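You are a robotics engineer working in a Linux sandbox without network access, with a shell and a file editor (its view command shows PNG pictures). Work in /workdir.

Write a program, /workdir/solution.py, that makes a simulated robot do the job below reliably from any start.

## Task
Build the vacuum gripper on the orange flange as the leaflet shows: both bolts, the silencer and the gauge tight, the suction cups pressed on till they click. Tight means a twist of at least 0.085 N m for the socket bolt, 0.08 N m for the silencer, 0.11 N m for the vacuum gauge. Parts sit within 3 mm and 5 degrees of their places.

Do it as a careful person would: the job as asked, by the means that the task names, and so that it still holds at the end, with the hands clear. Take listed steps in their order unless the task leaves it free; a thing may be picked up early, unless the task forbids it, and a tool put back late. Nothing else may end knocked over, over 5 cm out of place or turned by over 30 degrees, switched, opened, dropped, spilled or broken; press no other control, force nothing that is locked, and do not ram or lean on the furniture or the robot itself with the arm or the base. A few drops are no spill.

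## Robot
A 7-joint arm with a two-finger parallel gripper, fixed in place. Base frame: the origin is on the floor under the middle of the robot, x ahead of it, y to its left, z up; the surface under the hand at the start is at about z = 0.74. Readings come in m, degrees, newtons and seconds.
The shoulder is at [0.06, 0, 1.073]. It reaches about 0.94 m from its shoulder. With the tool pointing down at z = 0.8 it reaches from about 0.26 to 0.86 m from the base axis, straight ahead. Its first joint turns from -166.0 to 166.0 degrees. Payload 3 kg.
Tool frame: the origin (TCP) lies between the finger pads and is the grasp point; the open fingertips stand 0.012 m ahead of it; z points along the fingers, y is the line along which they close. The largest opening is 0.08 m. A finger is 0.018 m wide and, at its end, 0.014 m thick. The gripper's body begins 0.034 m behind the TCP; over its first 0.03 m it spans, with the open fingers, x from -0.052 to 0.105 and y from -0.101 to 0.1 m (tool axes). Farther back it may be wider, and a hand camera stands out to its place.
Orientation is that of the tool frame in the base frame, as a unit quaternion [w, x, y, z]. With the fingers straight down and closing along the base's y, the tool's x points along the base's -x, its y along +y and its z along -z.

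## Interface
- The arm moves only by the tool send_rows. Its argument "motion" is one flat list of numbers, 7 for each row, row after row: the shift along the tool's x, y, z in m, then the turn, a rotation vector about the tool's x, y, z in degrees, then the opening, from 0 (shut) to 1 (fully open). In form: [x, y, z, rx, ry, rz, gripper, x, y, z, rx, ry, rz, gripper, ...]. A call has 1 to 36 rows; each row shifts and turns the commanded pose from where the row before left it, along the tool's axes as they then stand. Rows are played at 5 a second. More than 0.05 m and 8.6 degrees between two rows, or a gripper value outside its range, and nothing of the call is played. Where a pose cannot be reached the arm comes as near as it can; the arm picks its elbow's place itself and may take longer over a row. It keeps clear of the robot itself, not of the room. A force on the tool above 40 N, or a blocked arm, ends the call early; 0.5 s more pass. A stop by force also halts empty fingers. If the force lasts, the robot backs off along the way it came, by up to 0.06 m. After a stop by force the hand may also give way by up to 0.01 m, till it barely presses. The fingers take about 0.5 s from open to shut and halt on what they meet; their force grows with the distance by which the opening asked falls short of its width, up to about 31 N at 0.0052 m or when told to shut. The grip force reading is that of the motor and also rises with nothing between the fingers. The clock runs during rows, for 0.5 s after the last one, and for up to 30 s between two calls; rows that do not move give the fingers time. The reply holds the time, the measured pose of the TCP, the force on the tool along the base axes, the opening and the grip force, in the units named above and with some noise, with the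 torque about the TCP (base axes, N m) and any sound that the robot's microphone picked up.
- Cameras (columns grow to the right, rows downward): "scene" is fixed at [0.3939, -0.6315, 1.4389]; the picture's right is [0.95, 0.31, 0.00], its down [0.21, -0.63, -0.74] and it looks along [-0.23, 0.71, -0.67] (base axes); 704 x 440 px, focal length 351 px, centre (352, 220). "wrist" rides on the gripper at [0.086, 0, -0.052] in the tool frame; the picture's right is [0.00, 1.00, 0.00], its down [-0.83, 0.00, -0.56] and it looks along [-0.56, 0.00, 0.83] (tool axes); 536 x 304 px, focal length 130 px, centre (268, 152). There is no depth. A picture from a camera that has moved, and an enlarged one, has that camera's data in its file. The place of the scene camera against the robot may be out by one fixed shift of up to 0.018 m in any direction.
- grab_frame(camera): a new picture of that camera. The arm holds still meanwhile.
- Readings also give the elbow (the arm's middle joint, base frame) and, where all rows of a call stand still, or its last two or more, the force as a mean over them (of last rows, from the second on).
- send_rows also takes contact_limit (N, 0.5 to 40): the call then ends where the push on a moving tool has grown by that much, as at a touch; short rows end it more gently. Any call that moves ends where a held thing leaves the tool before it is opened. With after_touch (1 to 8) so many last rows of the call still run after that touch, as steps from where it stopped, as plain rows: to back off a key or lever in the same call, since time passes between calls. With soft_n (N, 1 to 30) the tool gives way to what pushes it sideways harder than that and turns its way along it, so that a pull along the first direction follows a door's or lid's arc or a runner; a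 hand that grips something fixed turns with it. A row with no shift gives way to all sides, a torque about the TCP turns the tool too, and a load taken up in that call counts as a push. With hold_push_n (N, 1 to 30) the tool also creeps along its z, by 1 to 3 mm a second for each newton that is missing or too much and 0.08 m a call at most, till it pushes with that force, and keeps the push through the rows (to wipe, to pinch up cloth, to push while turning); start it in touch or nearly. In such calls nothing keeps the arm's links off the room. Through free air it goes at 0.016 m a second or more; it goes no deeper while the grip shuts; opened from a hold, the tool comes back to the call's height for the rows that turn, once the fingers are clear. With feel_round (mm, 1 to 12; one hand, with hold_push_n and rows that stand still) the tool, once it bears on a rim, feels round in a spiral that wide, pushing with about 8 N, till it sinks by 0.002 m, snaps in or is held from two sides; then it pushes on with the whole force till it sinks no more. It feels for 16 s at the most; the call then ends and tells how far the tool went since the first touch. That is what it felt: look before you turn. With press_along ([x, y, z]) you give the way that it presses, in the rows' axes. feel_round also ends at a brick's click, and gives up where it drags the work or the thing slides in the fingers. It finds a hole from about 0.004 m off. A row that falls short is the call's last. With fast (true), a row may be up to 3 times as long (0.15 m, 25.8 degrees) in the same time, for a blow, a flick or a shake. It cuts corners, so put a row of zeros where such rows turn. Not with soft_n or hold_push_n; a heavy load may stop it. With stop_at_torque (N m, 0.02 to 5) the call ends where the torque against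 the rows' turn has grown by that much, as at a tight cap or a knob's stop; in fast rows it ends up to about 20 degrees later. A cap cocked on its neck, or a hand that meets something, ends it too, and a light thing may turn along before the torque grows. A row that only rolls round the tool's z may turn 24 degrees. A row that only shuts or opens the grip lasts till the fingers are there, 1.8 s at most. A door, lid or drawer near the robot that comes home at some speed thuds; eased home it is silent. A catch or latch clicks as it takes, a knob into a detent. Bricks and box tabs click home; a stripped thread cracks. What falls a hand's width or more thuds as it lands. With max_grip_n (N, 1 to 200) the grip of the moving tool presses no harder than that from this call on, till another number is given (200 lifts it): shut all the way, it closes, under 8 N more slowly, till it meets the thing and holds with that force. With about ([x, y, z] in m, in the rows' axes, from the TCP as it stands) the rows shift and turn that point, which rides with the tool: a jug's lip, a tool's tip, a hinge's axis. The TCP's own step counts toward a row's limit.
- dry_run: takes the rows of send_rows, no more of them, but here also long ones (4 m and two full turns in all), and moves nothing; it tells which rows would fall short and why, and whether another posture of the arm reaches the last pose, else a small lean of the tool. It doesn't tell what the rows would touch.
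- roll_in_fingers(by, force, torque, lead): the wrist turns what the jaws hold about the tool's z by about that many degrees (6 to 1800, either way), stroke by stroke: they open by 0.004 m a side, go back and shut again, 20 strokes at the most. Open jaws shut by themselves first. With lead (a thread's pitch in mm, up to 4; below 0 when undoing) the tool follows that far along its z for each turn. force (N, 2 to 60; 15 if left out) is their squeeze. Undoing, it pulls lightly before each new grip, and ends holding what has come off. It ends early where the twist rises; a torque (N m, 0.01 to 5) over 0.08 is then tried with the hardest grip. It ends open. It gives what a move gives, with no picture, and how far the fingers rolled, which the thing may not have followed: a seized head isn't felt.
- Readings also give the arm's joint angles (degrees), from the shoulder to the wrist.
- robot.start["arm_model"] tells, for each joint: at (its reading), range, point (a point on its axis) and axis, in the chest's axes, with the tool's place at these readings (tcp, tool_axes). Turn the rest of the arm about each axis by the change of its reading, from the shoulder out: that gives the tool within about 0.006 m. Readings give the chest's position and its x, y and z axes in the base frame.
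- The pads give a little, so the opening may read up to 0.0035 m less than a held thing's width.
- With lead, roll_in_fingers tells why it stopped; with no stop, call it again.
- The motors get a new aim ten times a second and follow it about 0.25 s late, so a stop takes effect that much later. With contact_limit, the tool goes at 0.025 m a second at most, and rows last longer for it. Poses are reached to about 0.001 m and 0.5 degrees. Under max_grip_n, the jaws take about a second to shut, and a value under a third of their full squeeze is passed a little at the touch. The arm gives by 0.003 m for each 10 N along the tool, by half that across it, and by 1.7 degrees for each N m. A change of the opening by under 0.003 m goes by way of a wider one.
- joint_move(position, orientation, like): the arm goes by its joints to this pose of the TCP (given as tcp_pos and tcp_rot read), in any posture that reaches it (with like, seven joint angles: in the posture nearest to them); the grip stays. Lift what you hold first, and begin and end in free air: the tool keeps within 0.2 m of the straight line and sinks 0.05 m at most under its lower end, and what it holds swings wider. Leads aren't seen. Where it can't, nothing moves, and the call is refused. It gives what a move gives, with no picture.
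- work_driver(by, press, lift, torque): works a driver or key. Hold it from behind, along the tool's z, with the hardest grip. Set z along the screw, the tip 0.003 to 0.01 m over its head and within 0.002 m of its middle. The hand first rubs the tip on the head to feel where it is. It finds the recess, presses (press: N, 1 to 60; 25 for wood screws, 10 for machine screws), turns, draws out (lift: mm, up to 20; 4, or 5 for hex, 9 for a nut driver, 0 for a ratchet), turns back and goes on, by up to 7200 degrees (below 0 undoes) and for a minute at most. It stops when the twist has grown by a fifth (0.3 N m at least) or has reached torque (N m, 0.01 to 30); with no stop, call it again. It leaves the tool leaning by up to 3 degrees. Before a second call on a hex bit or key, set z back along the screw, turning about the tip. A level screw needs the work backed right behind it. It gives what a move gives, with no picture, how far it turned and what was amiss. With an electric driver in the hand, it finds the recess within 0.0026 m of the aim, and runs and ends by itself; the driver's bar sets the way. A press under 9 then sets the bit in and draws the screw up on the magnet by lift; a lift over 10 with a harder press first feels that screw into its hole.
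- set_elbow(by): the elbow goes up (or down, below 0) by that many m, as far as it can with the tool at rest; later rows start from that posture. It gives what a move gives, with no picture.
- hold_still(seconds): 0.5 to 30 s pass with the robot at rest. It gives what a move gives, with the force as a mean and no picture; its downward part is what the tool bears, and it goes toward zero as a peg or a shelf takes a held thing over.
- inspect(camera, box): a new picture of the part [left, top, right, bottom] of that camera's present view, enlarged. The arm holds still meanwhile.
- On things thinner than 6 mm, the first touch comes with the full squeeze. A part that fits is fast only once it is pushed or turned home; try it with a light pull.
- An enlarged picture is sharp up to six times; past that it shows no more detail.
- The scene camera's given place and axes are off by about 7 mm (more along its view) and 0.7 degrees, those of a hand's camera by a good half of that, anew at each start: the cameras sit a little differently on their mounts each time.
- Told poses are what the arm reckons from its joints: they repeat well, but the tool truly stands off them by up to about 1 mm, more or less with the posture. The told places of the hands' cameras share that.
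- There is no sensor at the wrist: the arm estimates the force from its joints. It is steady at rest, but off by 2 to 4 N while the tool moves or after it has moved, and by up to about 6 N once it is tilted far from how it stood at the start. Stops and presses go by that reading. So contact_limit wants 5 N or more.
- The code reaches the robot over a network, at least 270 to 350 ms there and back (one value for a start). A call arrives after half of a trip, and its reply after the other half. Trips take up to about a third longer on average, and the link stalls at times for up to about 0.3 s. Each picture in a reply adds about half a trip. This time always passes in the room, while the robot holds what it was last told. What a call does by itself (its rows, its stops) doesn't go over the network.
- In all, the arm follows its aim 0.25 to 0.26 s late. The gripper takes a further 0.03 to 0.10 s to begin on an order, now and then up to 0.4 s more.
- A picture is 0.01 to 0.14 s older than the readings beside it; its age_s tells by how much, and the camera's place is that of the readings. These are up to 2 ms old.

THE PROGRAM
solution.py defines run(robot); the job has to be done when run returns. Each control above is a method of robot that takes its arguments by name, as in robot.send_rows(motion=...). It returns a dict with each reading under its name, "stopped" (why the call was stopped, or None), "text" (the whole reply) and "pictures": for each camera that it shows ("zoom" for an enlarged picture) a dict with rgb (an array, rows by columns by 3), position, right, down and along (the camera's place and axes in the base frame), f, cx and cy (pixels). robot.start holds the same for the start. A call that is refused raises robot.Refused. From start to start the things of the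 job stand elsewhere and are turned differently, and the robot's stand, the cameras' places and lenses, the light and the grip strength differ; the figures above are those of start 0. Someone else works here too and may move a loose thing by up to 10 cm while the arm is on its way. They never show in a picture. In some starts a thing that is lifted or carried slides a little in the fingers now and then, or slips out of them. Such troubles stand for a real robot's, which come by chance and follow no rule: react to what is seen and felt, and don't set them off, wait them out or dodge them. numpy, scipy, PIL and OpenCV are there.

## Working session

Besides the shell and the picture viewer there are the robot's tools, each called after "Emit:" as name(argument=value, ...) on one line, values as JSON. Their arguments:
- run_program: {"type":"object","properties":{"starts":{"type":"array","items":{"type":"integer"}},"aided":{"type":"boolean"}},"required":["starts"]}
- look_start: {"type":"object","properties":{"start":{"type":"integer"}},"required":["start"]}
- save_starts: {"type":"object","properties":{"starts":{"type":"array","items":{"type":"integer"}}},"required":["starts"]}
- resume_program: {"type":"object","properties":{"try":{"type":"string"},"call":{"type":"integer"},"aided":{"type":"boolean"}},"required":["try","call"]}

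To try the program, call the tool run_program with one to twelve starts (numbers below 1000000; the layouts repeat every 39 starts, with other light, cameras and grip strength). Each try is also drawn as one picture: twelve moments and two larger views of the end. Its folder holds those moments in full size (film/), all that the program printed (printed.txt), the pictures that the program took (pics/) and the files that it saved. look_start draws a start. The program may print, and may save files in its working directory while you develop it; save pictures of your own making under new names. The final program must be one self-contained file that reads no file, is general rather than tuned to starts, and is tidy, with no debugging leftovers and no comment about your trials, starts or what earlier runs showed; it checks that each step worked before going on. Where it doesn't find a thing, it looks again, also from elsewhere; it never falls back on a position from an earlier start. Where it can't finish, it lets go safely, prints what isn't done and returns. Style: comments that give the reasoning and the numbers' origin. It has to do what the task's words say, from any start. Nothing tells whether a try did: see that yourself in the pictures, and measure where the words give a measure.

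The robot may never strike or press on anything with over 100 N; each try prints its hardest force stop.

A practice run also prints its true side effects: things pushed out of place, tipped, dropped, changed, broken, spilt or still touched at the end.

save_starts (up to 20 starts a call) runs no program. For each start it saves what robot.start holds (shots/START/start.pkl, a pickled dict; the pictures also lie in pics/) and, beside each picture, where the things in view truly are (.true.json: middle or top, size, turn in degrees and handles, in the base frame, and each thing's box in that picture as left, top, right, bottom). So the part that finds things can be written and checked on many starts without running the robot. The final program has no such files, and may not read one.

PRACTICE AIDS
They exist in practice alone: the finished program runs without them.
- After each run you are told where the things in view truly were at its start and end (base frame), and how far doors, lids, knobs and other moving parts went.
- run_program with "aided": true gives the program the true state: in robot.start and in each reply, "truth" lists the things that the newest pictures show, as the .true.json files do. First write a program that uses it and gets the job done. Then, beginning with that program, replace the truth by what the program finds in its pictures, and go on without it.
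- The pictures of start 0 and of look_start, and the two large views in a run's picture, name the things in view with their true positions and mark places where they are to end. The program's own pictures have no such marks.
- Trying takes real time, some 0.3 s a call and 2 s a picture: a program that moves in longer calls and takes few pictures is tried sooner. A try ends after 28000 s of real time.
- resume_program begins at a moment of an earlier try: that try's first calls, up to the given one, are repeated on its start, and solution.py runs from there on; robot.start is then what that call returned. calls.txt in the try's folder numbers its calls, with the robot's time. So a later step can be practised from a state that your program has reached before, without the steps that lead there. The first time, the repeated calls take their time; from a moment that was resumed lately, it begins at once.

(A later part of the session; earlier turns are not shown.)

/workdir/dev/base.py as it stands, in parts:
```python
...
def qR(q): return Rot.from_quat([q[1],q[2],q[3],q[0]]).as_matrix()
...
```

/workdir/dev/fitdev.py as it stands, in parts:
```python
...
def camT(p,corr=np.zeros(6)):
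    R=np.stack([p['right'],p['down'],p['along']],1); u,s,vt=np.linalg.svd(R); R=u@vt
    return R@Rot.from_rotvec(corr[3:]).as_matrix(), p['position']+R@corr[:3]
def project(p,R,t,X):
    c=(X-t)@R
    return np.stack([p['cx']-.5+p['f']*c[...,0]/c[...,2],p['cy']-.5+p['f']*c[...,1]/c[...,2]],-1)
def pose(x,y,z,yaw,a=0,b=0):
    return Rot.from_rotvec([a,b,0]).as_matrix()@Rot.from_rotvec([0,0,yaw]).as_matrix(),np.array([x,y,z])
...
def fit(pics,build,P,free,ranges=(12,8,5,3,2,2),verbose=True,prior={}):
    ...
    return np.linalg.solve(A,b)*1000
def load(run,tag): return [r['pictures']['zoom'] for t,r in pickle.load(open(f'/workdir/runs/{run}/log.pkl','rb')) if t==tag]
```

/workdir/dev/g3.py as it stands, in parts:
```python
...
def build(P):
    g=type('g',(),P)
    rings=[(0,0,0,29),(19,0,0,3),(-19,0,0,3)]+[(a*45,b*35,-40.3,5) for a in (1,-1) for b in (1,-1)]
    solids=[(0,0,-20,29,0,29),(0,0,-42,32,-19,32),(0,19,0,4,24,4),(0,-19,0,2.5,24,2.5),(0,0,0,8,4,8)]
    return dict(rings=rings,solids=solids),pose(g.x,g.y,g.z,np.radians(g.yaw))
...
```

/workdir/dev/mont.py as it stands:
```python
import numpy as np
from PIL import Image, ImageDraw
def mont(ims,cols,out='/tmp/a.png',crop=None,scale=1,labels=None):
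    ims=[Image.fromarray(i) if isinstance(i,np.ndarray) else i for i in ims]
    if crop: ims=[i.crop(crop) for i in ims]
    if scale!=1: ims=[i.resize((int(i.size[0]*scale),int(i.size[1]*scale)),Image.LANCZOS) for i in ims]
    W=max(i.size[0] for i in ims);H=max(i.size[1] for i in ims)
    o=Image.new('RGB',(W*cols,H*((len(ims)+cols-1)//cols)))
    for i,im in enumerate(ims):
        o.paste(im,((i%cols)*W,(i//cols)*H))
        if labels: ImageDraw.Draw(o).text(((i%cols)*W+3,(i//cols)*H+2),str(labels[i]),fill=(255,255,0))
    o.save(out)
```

Emit:
run_program(starts=[2])

```text
start 2: the program ran to its end; ended at 121 s after 86 calls; force stops 0; side effects: none; picture: runs/007_start2/film.png
truly, at the start (base frame, m): adapter disc middle [0.268, 0.447, 0.747], turned -93.0 degrees; gripper plate middle [0.248, 0.691, 0.764], turned 177.0 degrees; ejector cartridge middle [0.424, 0.36, 0.758], turned -41.0 degrees; socket bolt middle [0.343, 0.554, 0.756], turned 47.0 degrees; socket bolt middle [0.537, 0.179, 0.756], turned -173.0 degrees; silencer middle [0.522, 0.436, 0.753], turned -1.0 degrees; vacuum gauge middle [0.342, 0.377, 0.753], turned -174.0 degrees; suction cup middle [0.428, 0.26, 0.753], turned -163.0 degrees; suction cup middle [0.512, 0.614, 0.753], turned -127.0 degrees; suction cup middle [0.688, 0.23, 0.753], turned 51.0 degrees; suction cup middle [0.481, 0.393, 0.753], turned 135.0 degrees; gauge stand middle [0.403, 0.601, 0.745], turned -45.0 degrees; hex key middle [0.654, 0.342, 0.793], turned -38.0 degrees; peg board middle [0.541, 0.279, 0.747], turned -45.0 degrees; drilled block middle [0.614, 0.373, 0.751], turned -38.0 degrees; leaflet middle [0.617, 0.73, 0.873], turned -46.0 degrees
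truly, at the end (base frame, m): adapter disc middle [0.268, 0.447, 0.747], turned -93.0 degrees; gripper plate middle [0.248, 0.691, 0.764], turned 177.0 degrees; ejector cartridge middle [0.424, 0.36, 0.758], turned -41.0 degrees; socket bolt middle [0.343, 0.554, 0.756], turned 47.0 degrees; socket bolt middle [0.537, 0.179, 0.756], turned -173.0 degrees; silencer middle [0.522, 0.436, 0.753], turned -1.0 degrees; vacuum gauge middle [0.342, 0.377, 0.753], turned -174.0 degrees; suction cup middle [0.428, 0.26, 0.753], turned -163.0 degrees; suction cup middle [0.512, 0.614, 0.753], turned -127.0 degrees; suction cup middle [0.688, 0.23, 0.753], turned 51.0 degrees; suction cup middle [0.481, 0.393, 0.753], turned 135.0 degrees; drilled block middle [0.614, 0.373, 0.751], turned -38.0 degrees; hex key middle [0.654, 0.342, 0.793], turned -38.0 degrees; peg board middle [0.541, 0.279, 0.747], turned -45.0 degrees; gauge stand middle [0.403, 0.601, 0.745], turned -45.0 degrees; leaflet middle [0.617, 0.73, 0.873], turned -46.0 degrees
[ 0.2107 -0.6271  1.4477] [ 0.23720848  0.918997   -0.31492325]
[0. 0. 0.] {} err [0.2 0.  0. ] [-1.1, -0.2, 0.9] 89.5 None
[0. 0. 0.] {} err [ 0.2  0.  -0.1] [-0.9, -0.3, 1.3] 91.0 None
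[ 0.  0. -5.] {} err [0.4 0.5 0.2] [-0.9, -0.7, 0.3] 92.0 None
[ 0.  0. -5.] {} err [0.3 0.2 0.4] [-0.1, -0.6, 1.3] 93.1 None
[ 0.  0. -5.] {} err [-0.1 -0.1  0. ] [-0.2, 0.8, 1.6] 94.3 None
[ 0.  0. -5.] {} err [-0.1  0.1 -0.2] [-0.3, 0.2, 1.8] 96.1 None
[ 0.  0. -5.] {} err [ 0.   0.2 -0.3] [0.5, -0.1, 1.1] 98.2 None
[ 0.  0. -5.] {} err [-0.1 -0.1  0.1] [-1.6, -0.1, 2.6] 100.1 None
[ 0.  0. -5.] {'contact_limit': 8} err [0.2 0.  0.1] [-0.8, 0.2, 1.3] 101.4 None
[ 0.  0. -5.] {'contact_limit': 8} err [-0.1  0.  -0.2] [-1.7, -0.4, 1.6] 102.6 None
[ 0.  0. -5.] {'contact_limit': 8} err [ 0.  -0.2  0.1] [-0.5, -1.2, 0.5] 104.0 None
[0.2 0.  0. ] {} err [-0.2 -0.1  0.3] [-0.6, -0.9, 0.8] 105.1 None
[0.2 0.  0. ] {} err [-0.4 -0.2  0.3] [-0.3, -0.8, 1.0] 106.2 None
[0.2 0.  0. ] {} err [0.3 0.5 0.3] [-0.8, -0.5, 0.5] 107.2 None
[0.2 0.  0. ] {} err [0.  0.5 0.3] [-0.7, -0.7, 0.4] 108.3 None
[0.2 0.  0. ] {} err [-0.2  0.5  0.3] [-0.5, -0.6, 0.6] 109.4 None
[0.2 0.  0. ] {} err [-0.1 -0.7  0.2] [-0.5, -1.5, 0.9] 110.6 None
[0.2 0.  0. ] {} err [-0.3 -0.6  0.4] [-0.6, -1.4, 0.8] 111.7 None
[0.2 0.  0. ] {} err [0.8 0.  0.5] [-1.1, -0.6, 1.4] 112.7 None
[ 0.   0.3 -1. ] {} err [ 0.4 -0.7  0. ] [-0.7, 0.1, 0.9] 113.8 None
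[ 0.   0.3 -1. ] {} err [ 0.2 -0.   0.3] [-0.8, -0.6, 1.6] 114.9 None
[ 0.   0.3 -1. ] {} err [ 0.2 -0.4  0.3] [-0.2, 0.3, 1.2] 116.0 None
[ 0.   0.3 -1. ] {} err [ 0.2 -0.6  0.2] [-0.7, 0.0, 1.3] 117.0 None
[ 0.   0.3 -1. ] {} err [-0.1 -0.   0.4] [0.0, -0.7, 1.7] 118.1 None
[ 0.   0.3 -1. ] {} err [-0.1 -0.2  0.2] [0.0, 0.2, 1.4] 119.2 None
[0. 0. 0.] {} err [-0.1 -0.3  0.3] [0.6, 0.4, 1.6] 121.1 None
```

```bash
cd /workdir/dev; cat > g4.py <<'EOF'
from fitdev import *
from base import qR
L=[r for t,r in pickle.load(open('../runs/007_start2/log.pkl','rb')) if t=='hand']
print(len(L))
out=[]
for i in (0,1,4,5):
    r=L[i];p=r['pictures']['zoom'];R=qR(r['tcp_rot']);t=np.array(r['tcp_pos'])
    ax=0 if i<4 else 1
    h,c,s=((150,-80,2.4) if i%2==0 else (75,-30,4.8))
    n=int(2*h*s); a=(np.arange(n)-n/2)/s
    A,Z=np.meshgrid(a+(25 if i==1 else 0),a+c)
    X=t+(A[...,None]*R[:,ax]+Z[...,None]*R[:,2])/1000
    uv=project(p,*camT(p),X).astype('f4')
    im=cv2.remap(p['rgb'],uv[...,0],uv[...,1],cv2.INTER_CUBIC); o=im.copy()
    st=20 if i%2==0 else 10
    for v in range(-240,200,st):
        k=int((v-A[0,0])*s); cv2.line(o,(k,0),(k,n),(0,255,255),1); cv2.putText(im,str(v),(k-10,10),0,.35,(255,0,0))
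        k=int((v-Z[0,0])*s); cv2.line(o,(0,k),(n,k),(0,255,255),1); cv2.putText(im,str(v),(0,k+3),0,.35,(255,0,0))
    out.append(cv2.addWeighted(im,.75,o,.25,0))
mont(out,2)
EOF
python3 g4.py
```

```text
8
```

View /tmp/a.png

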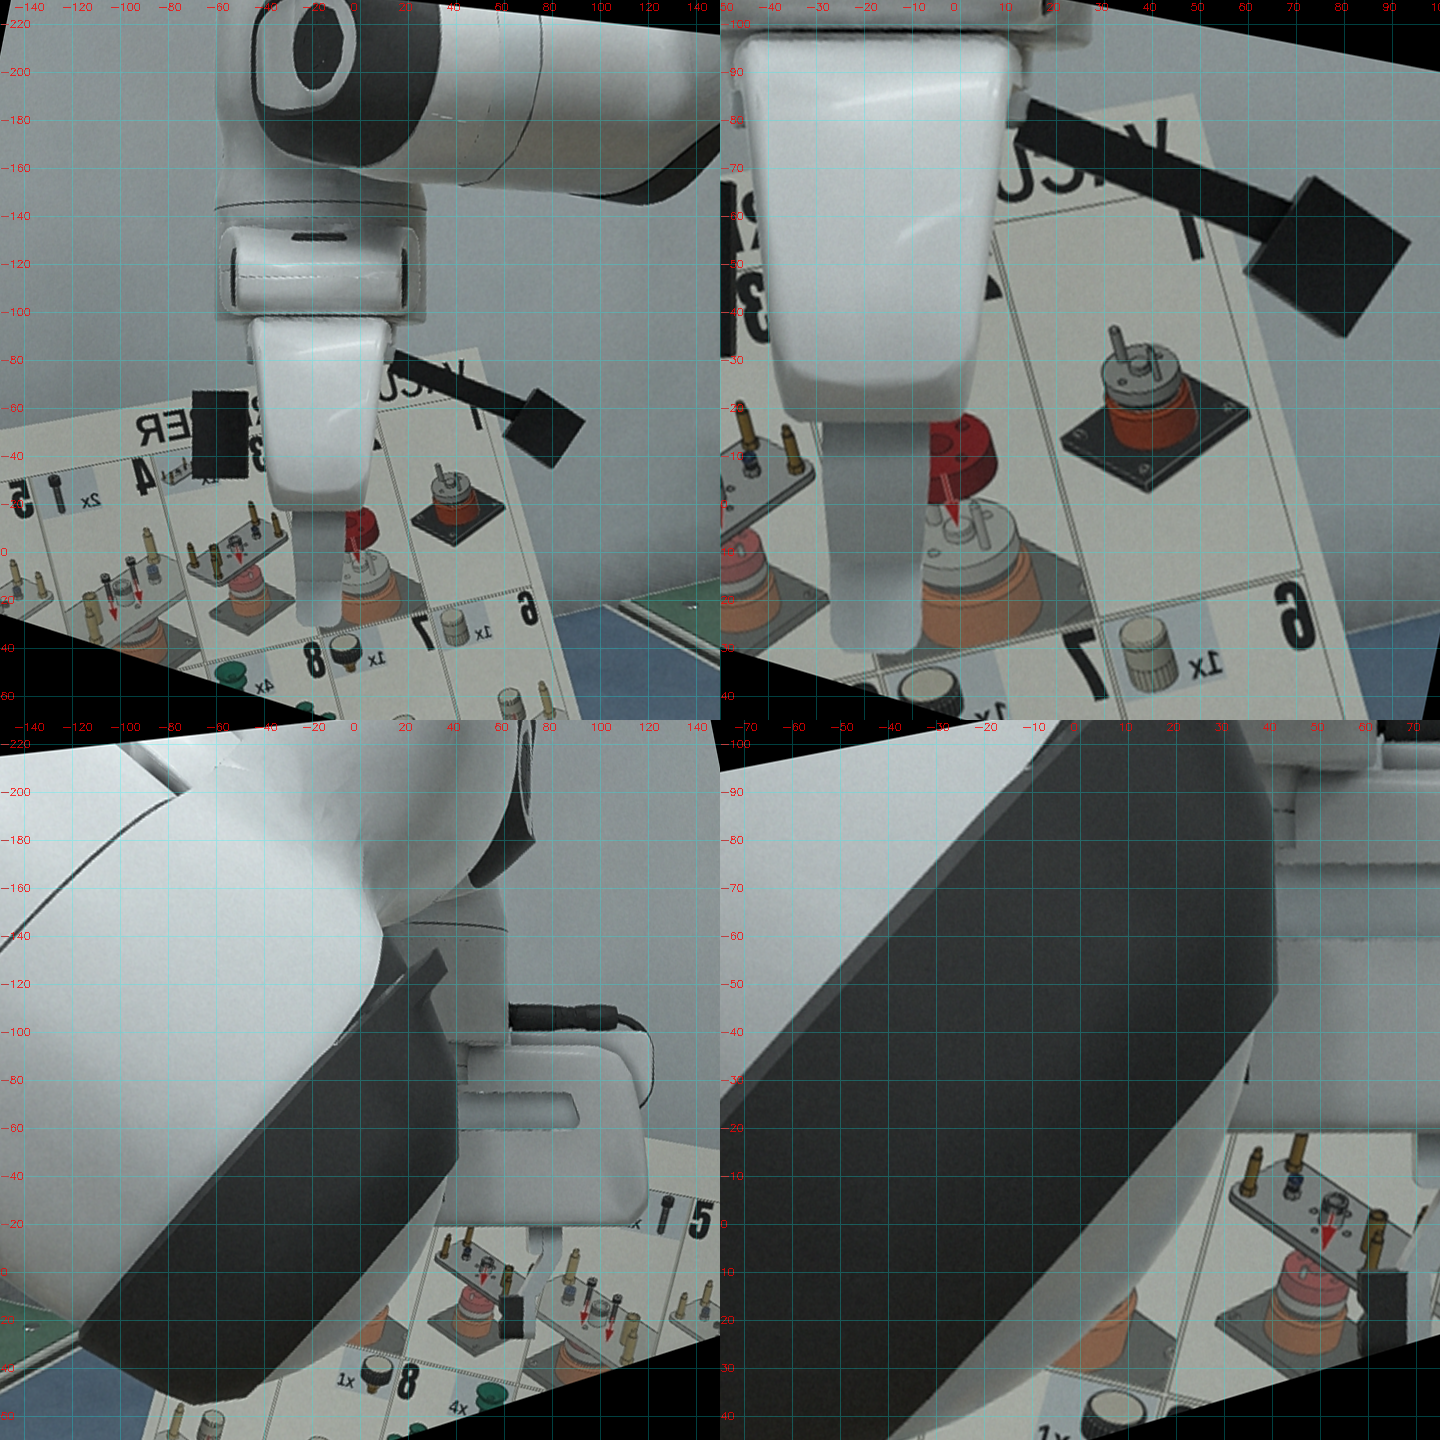

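```bash
cd /workdir/dev
python3 -c "
from fitdev import *
L=pickle.load(open('../runs/007_start2/log.pkl','rb'))
ims=[r['pictures']['zoom']['rgb'] for t,r in L if t in ('boss','stem','port','gauge','cup')]
mont(ims,4,crop=(128,0,408,304),scale=1.25)
from base import qR
import glob
for s in range(0,39,4):
    d=pickle.load(open(f'../shots/{s}/start.pkl','rb'));R=qR(d['tcp_rot']);p=d['pictures']['wrist']
    print(((p['position']-d['tcp_pos'])@R*1000).round(1),(p['along']@R).round(4))
"
```

```text
[ 86.1  -0.1 -52.2] [-0.5626  0.0013  0.8268]
[ 86.2   0.3 -51.8] [-0.5629 -0.0024  0.8266]
[ 86.4  -0.  -52.2] [-0.5619  0.0019  0.8272]
[ 86.4   0.4 -51.9] [-0.5631 -0.0013  0.8263]
[ 86.4   0.  -51.7] [-5.623e-01  4.000e-04  8.270e-01]
[ 86.4   0.1 -51.9] [-5.612e-01 -4.000e-04  8.277e-01]
[ 86.5  -0.2 -51.9] [-0.5627 -0.0019  0.8267]
[ 86.4   0.3 -52.2] [-5.615e-01  3.000e-04  8.275e-01]
[ 86.4   0.6 -52.2] [-5.625e-01 -6.000e-04  8.268e-01]
[ 86.6  -0.1 -51.8] [-5.611e-01  6.000e-04  8.278e-01]
```

View /tmp/a.png

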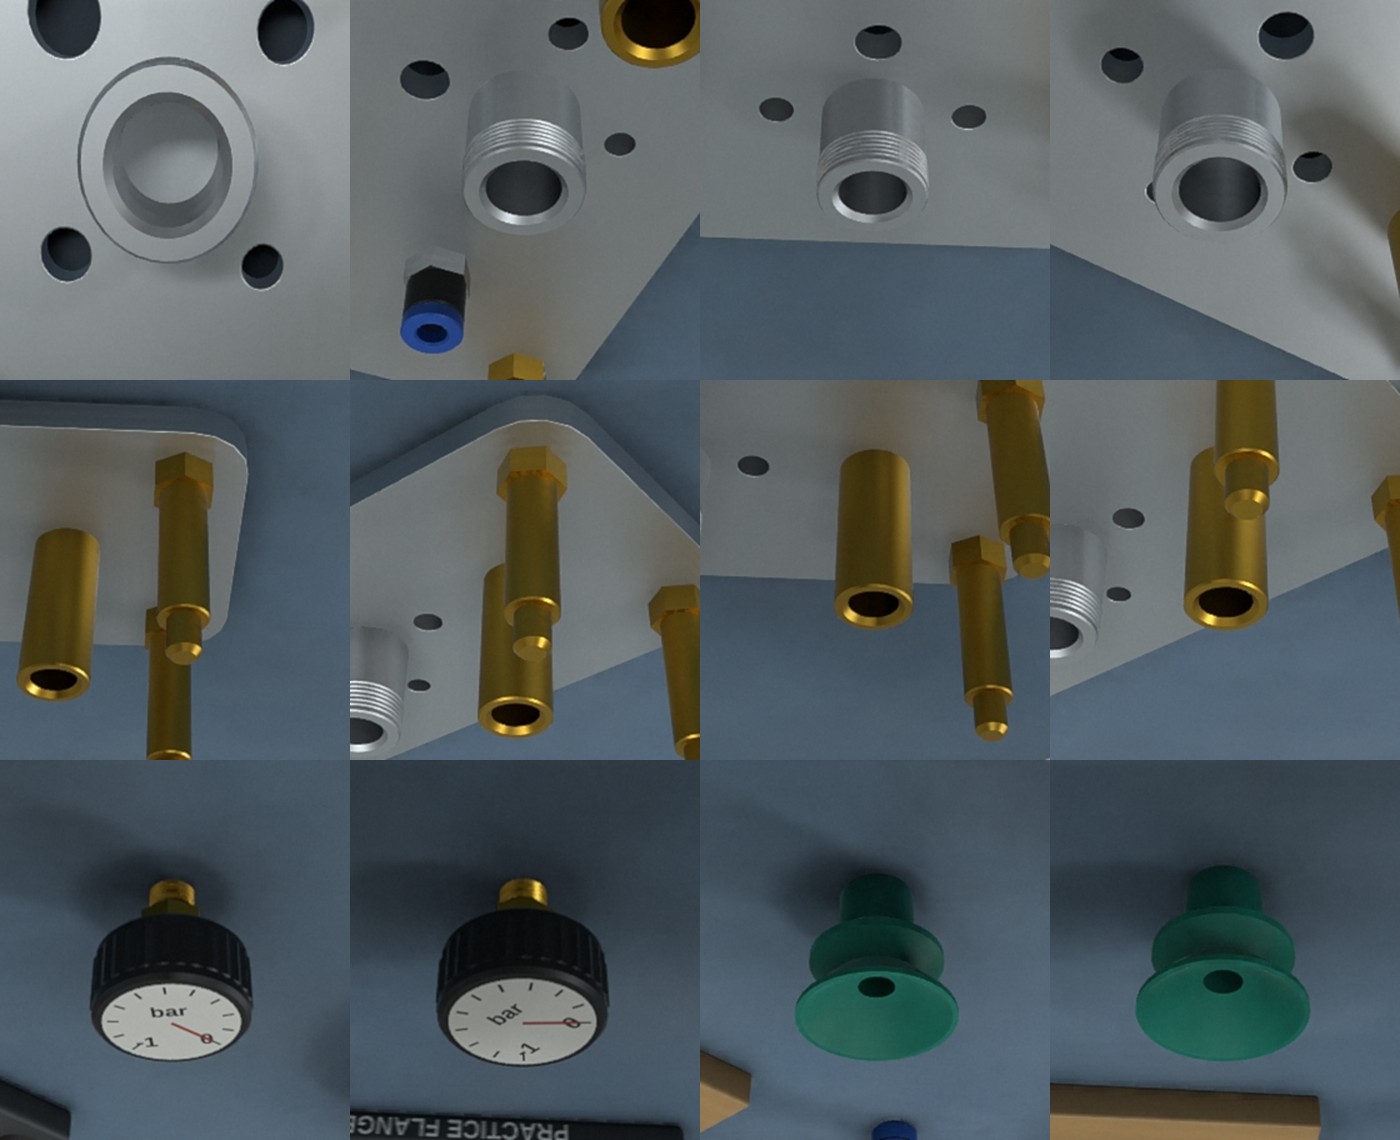

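```bash
cd /workdir/dev; cat > g5.py <<'EOF'
from fitdev import *
from base import qR
A=[]
for run in ('006_start2','007_start2'):
  for t,r in pickle.load(open(f'../runs/{run}/log.pkl','rb')):
    if t in('hand','over'): continue
    R=qR(r['tcp_rot']);p=r['pictures']['zoom']; A.append([*((p['position']-r['tcp_pos'])@R*1000),*(p['along']@R)])
A=np.array(A);print(A.mean(0).round(4),A.std(0).round(4))
C=pickle.load(open('C6.pkl','rb'))
pics=load('007_start2','boss')+load('007_start2','stem')+load('007_start2','port')
def pl(P):
    g=type('g',(),P)
    S=[(a*g.sx,b*g.sy) for a in (1,-1) for b in (1,-1)]
    rings=[(19,0,g.t,g.rb),(-19,0,g.t,g.rb),(0,19,g.t,g.rk),(0,-19,g.t,g.rn),(0,0,g.hb,g.ri),(0,0,g.hb2,g.ri2),(0,0,g.hb3,g.ro),(g.gx,0,g.hg,g.gi),(g.gx,0,g.hg2,g.go),(g.gx,0,g.t,g.go),(g.fx,0,g.hf,g.fo),(g.fx,0,g.hf,g.fi)]+[(x,y,g.tz,g.tr) for x,y in S]+[(x,y,g.sz,g.sr) for x,y in S]
    lines=[((-74,b*g.W,g.t),(74,b*g.W,g.t)) for b in (1,-1)]+[((b*g.L,-31,g.t),(b*g.L,31,g.t)) for b in (1,-1)]
    sides=[(x,y,14,g.sr,36,g.sr) for x,y in S]+[(x,y,42,g.tr,45,g.tr) for x,y in S]+[(g.gx,0,8,g.go,g.hg,g.go),(0,0,8,g.ro,g.hb,g.ro)]
    solids=[(x,y,g.t,g.sr,g.sz,g.sr) for x,y in S]+[(x,y,g.sz,g.tr,g.tz,g.tr) for x,y in S]+[(g.gx,0,g.t,g.go,g.hg2,g.go),(0,0,g.t,g.ro,g.hb2-.3,g.ro),(g.fx,0,g.t,g.fo,g.hf,g.fo)]
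    return dict(rings=rings,lines=lines,sides=sides,solids=solids),pose(g.x,g.y,g.z,np.radians(g.yaw))
P=dict(x=248.35,y=690.7,z=741,yaw=176.57,t=6,rb=3.3,rk=4.3,rn=2.8,hb=26,hb2=25,hb3=25.4,ri=7.2,ri2=6.2,ro=10,gx=45,hg=35.5,hg2=35.5,gi=4.5,go=7.5,fx=-46,hf=19,fo=6,fi=2.8,W=41,L=84,sx=70,sy=28,sr=4.7,tr=3,tz=45.5,sz=38.5,**C)
P,ims=fit(pics,pl,P,['x','y','z','yaw'],ranges=(10,6,4))
P,ims=fit(pics,pl,P,[k for k in P if k not in C and k!='t'],ranges=(6,4,3,2))
mont([ims[i] for i in (0,1,5,7)],4,crop=(256,0,816,608),scale=.7)
EOF
python3 g5.py
```

```text
[ 8.64553e+01 -1.73700e-01 -5.19967e+01 -5.61400e-01 -3.00000e-04
  8.27500e-01] [0.1977 0.21   0.1597 0.001  0.0011 0.0007]
med res 0.640 x=248.21 y=690.65 z=741.37 yaw=176.50
med res 0.389 x=248.18 y=690.65 z=741.31 yaw=176.51 rb=3.35 rk=4.32 rn=2.75 hb=26.15 hb2=25.12 hb3=25.59 ri=7.24 ri2=6.16 ro=9.78 gx=44.91 hg=36.16 hg2=36.69 gi=4.62 go=7.44 fx=-45.00 hf=19.15 fo=6.05 fi=2.91 W=41.06 L=84.06 sx=69.86 sy=28.06 sr=4.95 tr=3.34 tz=44.99 sz=38.58
```

View /tmp/a.png

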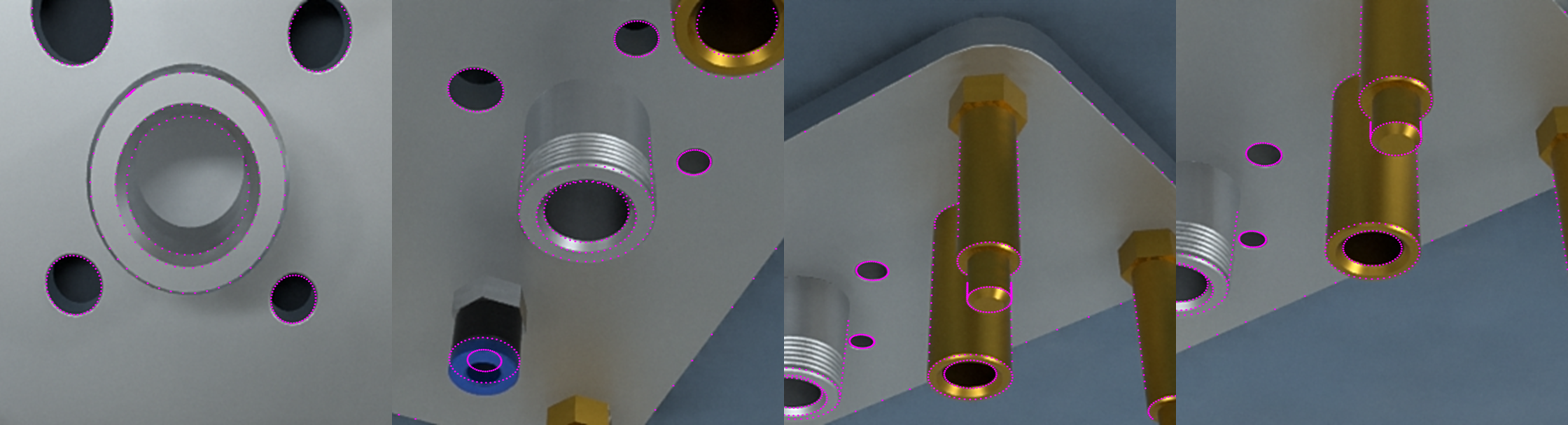

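```bash
cd /workdir
mkdir -p src; cat > src/10_geometry.py <<'EOF'
"""Build the vacuum gripper on the orange flange, in the order of the leaflet.

Lengths are in mm and angles in degrees; only the calls to the robot use metres.
A pose is a 4 x 4 matrix. A part's own frame has its origin in the middle of its
underside, with z up as it stands in the finished gripper.
"""
import itertools

import cv2
import numpy as np
from scipy import ndimage
from scipy.spatial.transform import Rotation

BENCH = 740.0  # height of the bench, from the robot's description
UP = np.array([0.0, 0.0, 1.0])


class Trouble(Exception):
    """A step did not work; the text says what was seen or felt."""


# ---------------------------------------------------------------- poses

def shift(x=0.0, y=0.0, z=0.0):
    pose = np.eye(4)
    pose[:3, 3] = x, y, z
    return pose


def turn(x=0.0, y=0.0, z=0.0):
    """The pose of a rotation vector."""
    pose = np.eye(4)
    pose[:3, :3] = cv2.Rodrigues(np.radians([x, y, z]))[0]
    return pose


def nudge(six):
    """The pose of a shift (three numbers) and a rotation vector (three more)."""
    return shift(*six[:3]) @ turn(*six[3:])


def invert(pose):
    back = np.eye(4)
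    back[:3, :3] = pose[:3, :3].T
    back[:3, 3] = -pose[:3, 3] @ pose[:3, :3]
    return back


def place(pose, points):
    return np.asarray(points, float) @ pose[:3, :3].T + pose[:3, 3]


def rotation_of(pose):
    return Rotation.from_matrix(pose[:3, :3]).as_rotvec(degrees=True)


def gap(a, b):
    """Distance and angle between two poses."""
    step = invert(a) @ b
    return np.linalg.norm(step[:3, 3]), np.linalg.norm(rotation_of(step))


def azimuth(vector):
    return np.degrees(np.arctan2(vector[1], vector[0]))


def wrap(angle, low=-180.0):
    return (angle - low) % 360.0 + low


def tilt_of(pose):
    return np.degrees(np.arccos(np.clip(pose[2, 2], -1, 1)))


def hand_pose(at, yaw, lean=0.0):
    """Fingers down at `at`, the camera side facing `yaw` and raised by `lean`."""
    return shift(*at) @ turn(z=yaw) @ turn(x=180) @ turn(y=lean)


def yaw_of(tool):
    """Where the camera side faces; read off the closing line, which stays level."""
    return azimuth(tool[:3, 1]) + 90.0


def raised(pose, by):
    return shift(z=by) @ pose


def grid(*axes):
    return np.stack(np.meshgrid(*axes, indexing="ij"), -1)


def span(low, high, step):
    return np.linspace(low, high, max(2, int(np.ceil(abs(high - low) / step)) + 1))


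EOF
cat > src/20_arm.py <<'EOF'
# ---------------------------------------------------------------- the arm

class Arm:
    """Moves in base coordinates, on top of the robot's relative rows."""

    # The wrist turns from -209 to 119 degrees; paths cut the circle in the gap between.
    WRIST_CUT = -225.0

    def __init__(self, robot):
        self.robot = robot
        start = robot.start
        model = start["arm_model"]
        chest = 1000 * np.array(start["chest position"])
        self.rest = np.array(model["at"])
        self.limits = np.array(model["range"])
        self.axes = np.array(model["axis"])
        self.pivots = 1000 * np.array(model["point"]) + chest
        self.rest_tool = shift(*(1000 * np.array(model["tcp"]) + chest))
        self.rest_tool[:3, :3] = np.array(model["tool_axes"]).T
        self.shoulder = self.pivots[0]
        self.note(start)
        self.aim = self.pose.copy()
        self.opening = 80.0

    def note(self, reply):
        self.reply = reply
        w, x, y, z = reply["tcp_rot"]
        self.pose = shift(*(1000 * np.array(reply["tcp_pos"])))
        self.pose[:3, :3] = Rotation.from_quat([x, y, z, w]).as_matrix()
        self.width = 1000 * reply["width"]
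        self.force = np.array(reply.get("mean force", reply["wrist_force"]))
        return reply

    def call(self, name, **given):
        return self.note(getattr(self.robot, name)(**given))

    # -- kinematics, for planning only

    def forward(self, angles):
        chain, pivots, axes = np.eye(4), [], []
        for axis, pivot, by in zip(self.axes, self.pivots, angles - self.rest):
            pivots.append(place(chain, pivot))
            axes.append(chain[:3, :3] @ axis)
            joint = turn(*(axis * by))
            joint[:3, 3] = pivot - joint[:3, :3] @ pivot
            chain = chain @ joint
        return chain @ self.rest_tool, np.array(pivots), np.array(axes)

    def wrist_turn(self, tool):
        """About what the last joint reads at this pose."""
        return wrap(azimuth(tool[:3, 3] - self.shoulder) + 180 - yaw_of(tool), self.WRIST_CUT)

    def posture(self, tool):
        """Joint angles and pivots for a pose with the elbow up, or None if it is out of easy reach."""
        angles = np.array([azimuth(tool[:3, 3] - self.shoulder), 25, 0, 100, 0, 60, self.wrist_turn(tool)])
        moving = [0, 1, 3, 4, 5, 6]
        for _ in range(25):
            now, pivots, axes = self.forward(angles)
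            miss = np.r_[tool[:3, 3] - now[:3, 3], 300 * np.radians(rotation_of(tool @ now.T))]
            if np.linalg.norm(miss) < 0.5:
                break
            effect = np.c_[np.cross(axes, now[:3, 3] - pivots), 300 * axes][moving]
            step = np.linalg.solve(effect @ effect.T + 25 * np.eye(6), effect @ miss)
            angles[moving] += np.degrees(step) * min(1.0, 0.5 / np.abs(step).max())
        else:
            return None
        inside = (angles > self.limits[:, 0] + 8).all() and (angles < self.limits[:, 1] - 8).all()
        # The arm is straight at 27 degrees of the elbow, and the wrist is singular at 0 of joint 6.
        return (angles, pivots) if inside and angles[3] > 42 and angles[5] > 18 else None

    # -- moving

    def between(self, start, goal, steps):
        """Poses along a straight line; the hand turns the way round that its wrist allows."""
        yaws = yaw_of(start), yaw_of(goal)
        swing = wrap(azimuth(goal[:3, 3] - self.shoulder) - azimuth(start[:3, 3] - self.shoulder))
        spin = swing - self.wrist_turn(goal) + self.wrist_turn(start)
        first, last = (turn(z=-yaw) @ shift(*-pose[:3, 3]) @ pose for yaw, pose in zip(yaws, (start, goal)))
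        tip = rotation_of(invert(first) @ last)
        count = steps(np.linalg.norm(goal[:3, 3] - start[:3, 3]), abs(spin) + np.linalg.norm(tip))
        return [shift(*(start[:3, 3] + part * (goal[:3, 3] - start[:3, 3]))) @ turn(z=yaws[0] + part * spin)
                @ first @ turn(*(part * tip)) for part in np.arange(1, count + 1) / count]

    def play(self, poses, **options):
        """Send poses as rows. Returns why the robot stopped, or None."""
        for begin in range(0, len(poses), 36):
            motion = []
            for pose in poses[begin:begin + 36]:
                step = invert(self.aim) @ pose
                motion += [*(step[:3, 3] / 1000), *rotation_of(step), self.opening / 80]
                self.aim = pose
            reply = self.call("send_rows", motion=[float(value) for value in motion], **options)
            if reply["stopped"]:
                self.aim = self.pose.copy()
                return reply["stopped"]
        return None

    def line(self, goal, speed, start=None):
        """Rows to the goal at `speed` mm a second; the robot plays five a second, of 8.6 degrees at most."""
        return self.between(self.aim if start is None else start, goal,
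                            lambda far, angle: max(1, int(np.ceil(max(5 * far / speed, angle / 8.0)))))

    def go(self, *goals, speed=150.0):
        """Move through free air."""
        poses = []
        for goal in goals:
            poses += self.line(goal, speed, poses[-1] if poses else None)
        stopped = self.play(poses)
        if not stopped and not self.arrived():
            self.call("hold_still", seconds=0.5)
        if stopped or not self.arrived(4.0):
            self.aim = self.pose.copy()
            raise Trouble(f"the arm did not get where it was sent ({stopped or 'it fell short'})")

    def arrived(self, within=1.5):
        far, angle = gap(self.pose, self.aim)
        return far < within and angle < within / 2

    def jaws(self, opening, force=None):
        """Set the fingers; an opening of 0 grips with `force` newtons."""
        self.opening = float(np.clip(opening, 0, 80))
        self.play([self.aim] * 2, **({"max_grip_n": force} if force else {}))


EOF
cat > src/30_camera.py <<'EOF'
# ---------------------------------------------------------------- pictures

class View:
    """One picture with its camera. The camera's axes are right, down and along."""

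    def __init__(self, picture, correction=np.eye(4)):
        self.rgb = picture["rgb"]
        self.focal = picture["f"]
        self.centre = np.array([picture["cx"], picture["cy"]]) - 0.5  # pixel 0 spans 0 to 1
        self.told = shift(*(1000 * picture["position"]))
        axes = np.stack([picture["right"], picture["down"], picture["along"]], 1)
        self.told[:3, :3] = Rotation.from_matrix(axes).as_matrix()
        self.pose = self.told @ correction
        self.smooth = cv2.GaussianBlur(self.rgb.astype(np.float32), (0, 0), 0.7)

    def project(self, points, camera=None):
        camera = self.pose if camera is None else camera
        local = (points - camera[:3, 3]) @ camera[:3, :3]
        return self.centre + self.focal * local[..., :2] / np.maximum(local[..., 2:], 1e-3)

    def shows(self, pixels, border=2):
        height, width = self.rgb.shape[:2]
        return ((pixels >= border) & (pixels <= [width - 1 - border, height - 1 - border])).all(-1)

    def sample(self, image, pixels):
        """Values of an image of this view's size at a two-dimensional array of pixels."""
        return cv2.remap(image, pixels.astype(np.float32), None, cv2.INTER_LINEAR, borderMode=cv2.BORDER_REPLICATE)


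class HandCamera:
    """The wrist camera. `correction` takes its told place to the true one."""

    FOCAL, CENTRE, SIZE = 130.1, np.array([268.0, 152.0]), np.array([536.0, 304.0])
    # Its told place on the hand: 86 mm out, 52 mm back, looking inward by 34.2 degrees.
    MOUNT = shift(86.4, 0, -52) @ turn(y=-34.17) @ turn(z=90)

    def __init__(self, arm):
        self.arm = arm
        self.correction = np.eye(4)

    def pixels(self, points, tool):
        local = place(invert(tool @ self.MOUNT @ self.correction), points)
        return self.CENTRE + self.FOCAL * local[..., :2] / np.maximum(local[..., 2:], 1e-3)

    def whole(self):
        return View(self.arm.robot.grab_frame(camera="wrist")["pictures"]["wrist"], self.correction)

    def part(self, low, high):
        """An enlarged part of the picture; past six times there is no more detail."""
        size = self.SIZE * np.clip(((high - low) / self.SIZE).max(), 1 / 6, 1)
        low = np.clip((low + high - size) / 2, 0, self.SIZE - size)
        box = [int(round(value)) for value in (*low, *(low + size))]
        return View(self.arm.robot.inspect(camera="wrist", box=box)["pictures"]["zoom"], self.correction)

    def close_up(self, points):
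        pixels = np.clip(self.pixels(points, self.arm.pose), 0, self.SIZE)
        return self.part(pixels.min(0), pixels.max(0))

    def tool_at(self, view):
        """Where the hand stood for a picture."""
        return view.told @ invert(self.MOUNT)


EOF
cat > dev/find0.py <<'EOF'
def find_flange(views):
    ground = grid(span(-300, 1000, 4), span(-900, 1000, 4), [BENCH + 22])[:, :, 0]
    out=[]
    for view in views:
        pixels = view.project(ground)
        r, g, b = np.moveaxis(np.log(view.sample(view.smooth, pixels) + 8), -1, 0)
        seen = view.shows(pixels)
        orange = seen & (r - g > 0.5) & (r - g < 1.3) & (g - b > 0.15)
        blue = seen & (b - r > 0.08) & (b - g > -0.02)
        d = np.hypot(*np.moveaxis(grid(span(-120, 120, 4), span(-120, 120, 4)), -1, 0))
        def share(mask, k):
            return cv2.filter2D(mask.astype(np.float32), -1, (k / k.sum()).astype(np.float32))
        ring=(d > 70) & (d < 115)
        score = np.minimum(share(orange, d < 42),.15) * share(blue, ring)**3
        score=cv2.GaussianBlur(score,(0,0),3)
        i = np.unravel_index(score.argmax(), score.shape)
        out.append((score.max(), ground[i]))
    return out
EOF
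cat > /tmp/t.py <<'EOF'
import pickle,glob
exec(''.join(open(f).read() for f in sorted(glob.glob('/workdir/src/[123]*.py')))+open('/workdir/dev/find0.py').read())
class R: pass
for s in range(39):
    d=pickle.load(open(f'/workdir/shots/{s}/start.pkl','rb'))
    o=find_flange([View(d['pictures'][k]) for k in ('scene','wrist')])
    print(s,*['%.3f %s'%(a,b[:2].round()) for a,b in o], '   <<<<' if np.linalg.norm(o[0][1]-o[1][1])>50 else '')
r=R();r.start=d;a=Arm(r)
import time;t=time.time()
for rr in (300,400,600,800,840,850,860,880,900):
    print(rr,[None if p is None else p[0].round().astype(int).tolist() for p in (a.posture(hand_pose((rr,0,760),180)),a.posture(hand_pose((rr,0,760),0,15)))])
print(time.time()-t)
print(HandCamera.MOUNT.round(3))
EOF
python3 /tmp/t.py
```

```text
0 0.124 [420. 424.] 0.127 [412. 456.] 
1 0.089 [532. 428.] 0.098 [544. 416.] 
2 0.108 [460. 412.] 0.109 [416. 460.]    <<<<
3 0.113 [ 480. -400.] 0.091 [ 480. -396.] 
4 0.010 [488. 528.] 0.040 [464. 500.] 
5 0.012 [136. 644.] 0.093 [148. 616.] 
6 0.112 [728. -48.] 0.083 [728. -36.] 
7 0.001 [588. 704.] 0.054 [428. 556.]    <<<<
8 0.081 [316. 484.] 0.101 [308. 488.] 
9 0.091 [572. 524.] 0.087 [564. 516.] 
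10 0.119 [408. 484.] 0.110 [420. 452.] 
11 0.104 [524. 432.] 0.114 [516. 404.] 
12 0.123 [416. 472.] 0.103 [436. 468.] 
13 0.101 [432. 500.] 0.124 [440. 480.] 
14 0.106 [564. 348.] 0.112 [568. 388.] 
15 0.102 [324. 552.] 0.053 [364. 564.] 
16 0.098 [360. 480.] 0.065 [364. 480.] 
17 0.115 [392. 436.] 0.079 [392. 416.] 
18 0.127 [552. 472.] 0.123 [568. 448.] 
19 0.101 [544. 340.] 0.096 [564. 376.] 
20 0.100 [436. 540.] 0.112 [424. 524.] 
21 0.102 [684.  40.] 0.089 [656.   0.] 
22 0.101 [488. 548.] 0.034 [504. 532.] 
23 0.136 [492. 472.] 0.124 [496. 464.] 
24 0.078 [504. 396.] 0.071 [500. 392.] 
25 0.004 [ 20. 920.] 0.119 [312. 520.]    <<<<
26 0.072 [508. 472.] 0.091 [520. 484.] 
27 0.120 [468. 536.] 0.119 [492. 512.] 
28 0.065 [540. 516.] 0.093 [540. 500.] 
29 0.089 [600. 336.] 0.087 [608. 356.] 
30 0.090 [412. 532.] 0.093 [412. 512.] 
31 0.123 [740. -16.] 0.105 [728. -36.] 
32 0.128 [ 672. -112.] 0.056 [684. -88.] 
33 0.095 [ 656. -116.] 0.090 [668. -68.] 
34 0.102 [424. 452.] 0.120 [432. 456.] 
35 0.074 [604. 440.] 0.073 [592. 456.] 
36 0.052 [424. 480.] 0.103 [416. 464.] 
37 0.120 [472. 532.] 0.102 [504. 528.] 
38 0.119 [484. 328.] 0.114 [484. 304.] 
300 [None, None]
400 [None, None]
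600 [[0, 34, 0, 120, 0, 36, 0], [0, 34, 0, 120, 0, 36, -180]]
800 [None, None]
840 [None, None]
850 [None, None]
860 [None, None]
880 [None, None]
900 [None, None]
0.09737491607666016
[[  0.     -0.827  -0.562  86.4  ]
 [  1.      0.      0.      0.   ]
 [  0.     -0.562   0.827 -52.   ]
 [  0.      0.      0.      1.   ]]
```

```bash
cd /workdir; cat > /tmp/t.py <<'EOF'
import pickle,glob
exec(''.join(open(f).read() for f in sorted(glob.glob('/workdir/src/[123]*.py'))))
class R: pass
d=pickle.load(open(f'/workdir/shots/38/start.pkl','rb'))
r=R();r.start=d;a=Arm(r)
print(d['arm_model'])
print(a.forward(np.array([0,34,0,120,0,36,0.]))[0].round(2))
print(hand_pose((600,0,760),180).round(2));print(hand_pose((600,0,760),0,15).round(2))
EOF
python3 /tmp/t.py
```

```text
{'at': [-5.32, -14.13, -1.08, 127.49, -0.29, 66.68, -6.24], 'range': [[-164.0, 164.0], [-99.0, 99.0], [-164.0, 164.0], [6.0, 174.0], [-164.0, 164.0], [-33.0, 179.0], [-209.0, 119.0]], 'point': [[0.06, 0.0, 0.0], [0.06, 0.0, 0.0], [-0.0168, 0.0072, 0.3064], [0.0627, -0.0018, 0.3266], [0.4456, -0.0442, 0.2501], [0.4456, -0.0442, 0.2501], [0.533, -0.0537, 0.143]], 'axis': [[0.0, 0.0, 1.0], [0.0927, 0.9957, 0.0], [-0.2431, 0.0226, 0.9697], [0.1108, 0.9938, 0.0046], [0.9126, -0.1, -0.3964], [0.1089, 0.9941, -0.0001], [-0.0005, 0.0, -1.0]], 'slides': [False, False, False, False, False, False, False], 'tcp': [0.5329, -0.0537, 0.043], 'tool_axes': [[-1.0, 0.0001, 0.0006], [0.0001, 1.0, 0.0], [-0.0005, 0.0, -1.0]]}
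[[-9.8000e-01 -0.0000e+00 -1.7000e-01  5.9822e+02]
 [-0.0000e+00  1.0000e+00  0.0000e+00  7.0000e-02]
 [ 1.7000e-01  0.0000e+00 -9.8000e-01  7.6084e+02]
 [ 0.0000e+00  0.0000e+00  0.0000e+00  1.0000e+00]]
[[ -1.   0.   0. 600.]
 [  0.   1.   0.   0.]
 [  0.   0.  -1. 760.]
 [  0.   0.   0.   1.]]
[[ 9.7e-01  0.0e+00  2.6e-01  6.0e+02]
 [ 0.0e+00 -1.0e+00 -0.0e+00  0.0e+00]
 [ 2.6e-01  0.0e+00 -9.7e-01  7.6e+02]
 [ 0.0e+00  0.0e+00  0.0e+00  1.0e+00]]
```

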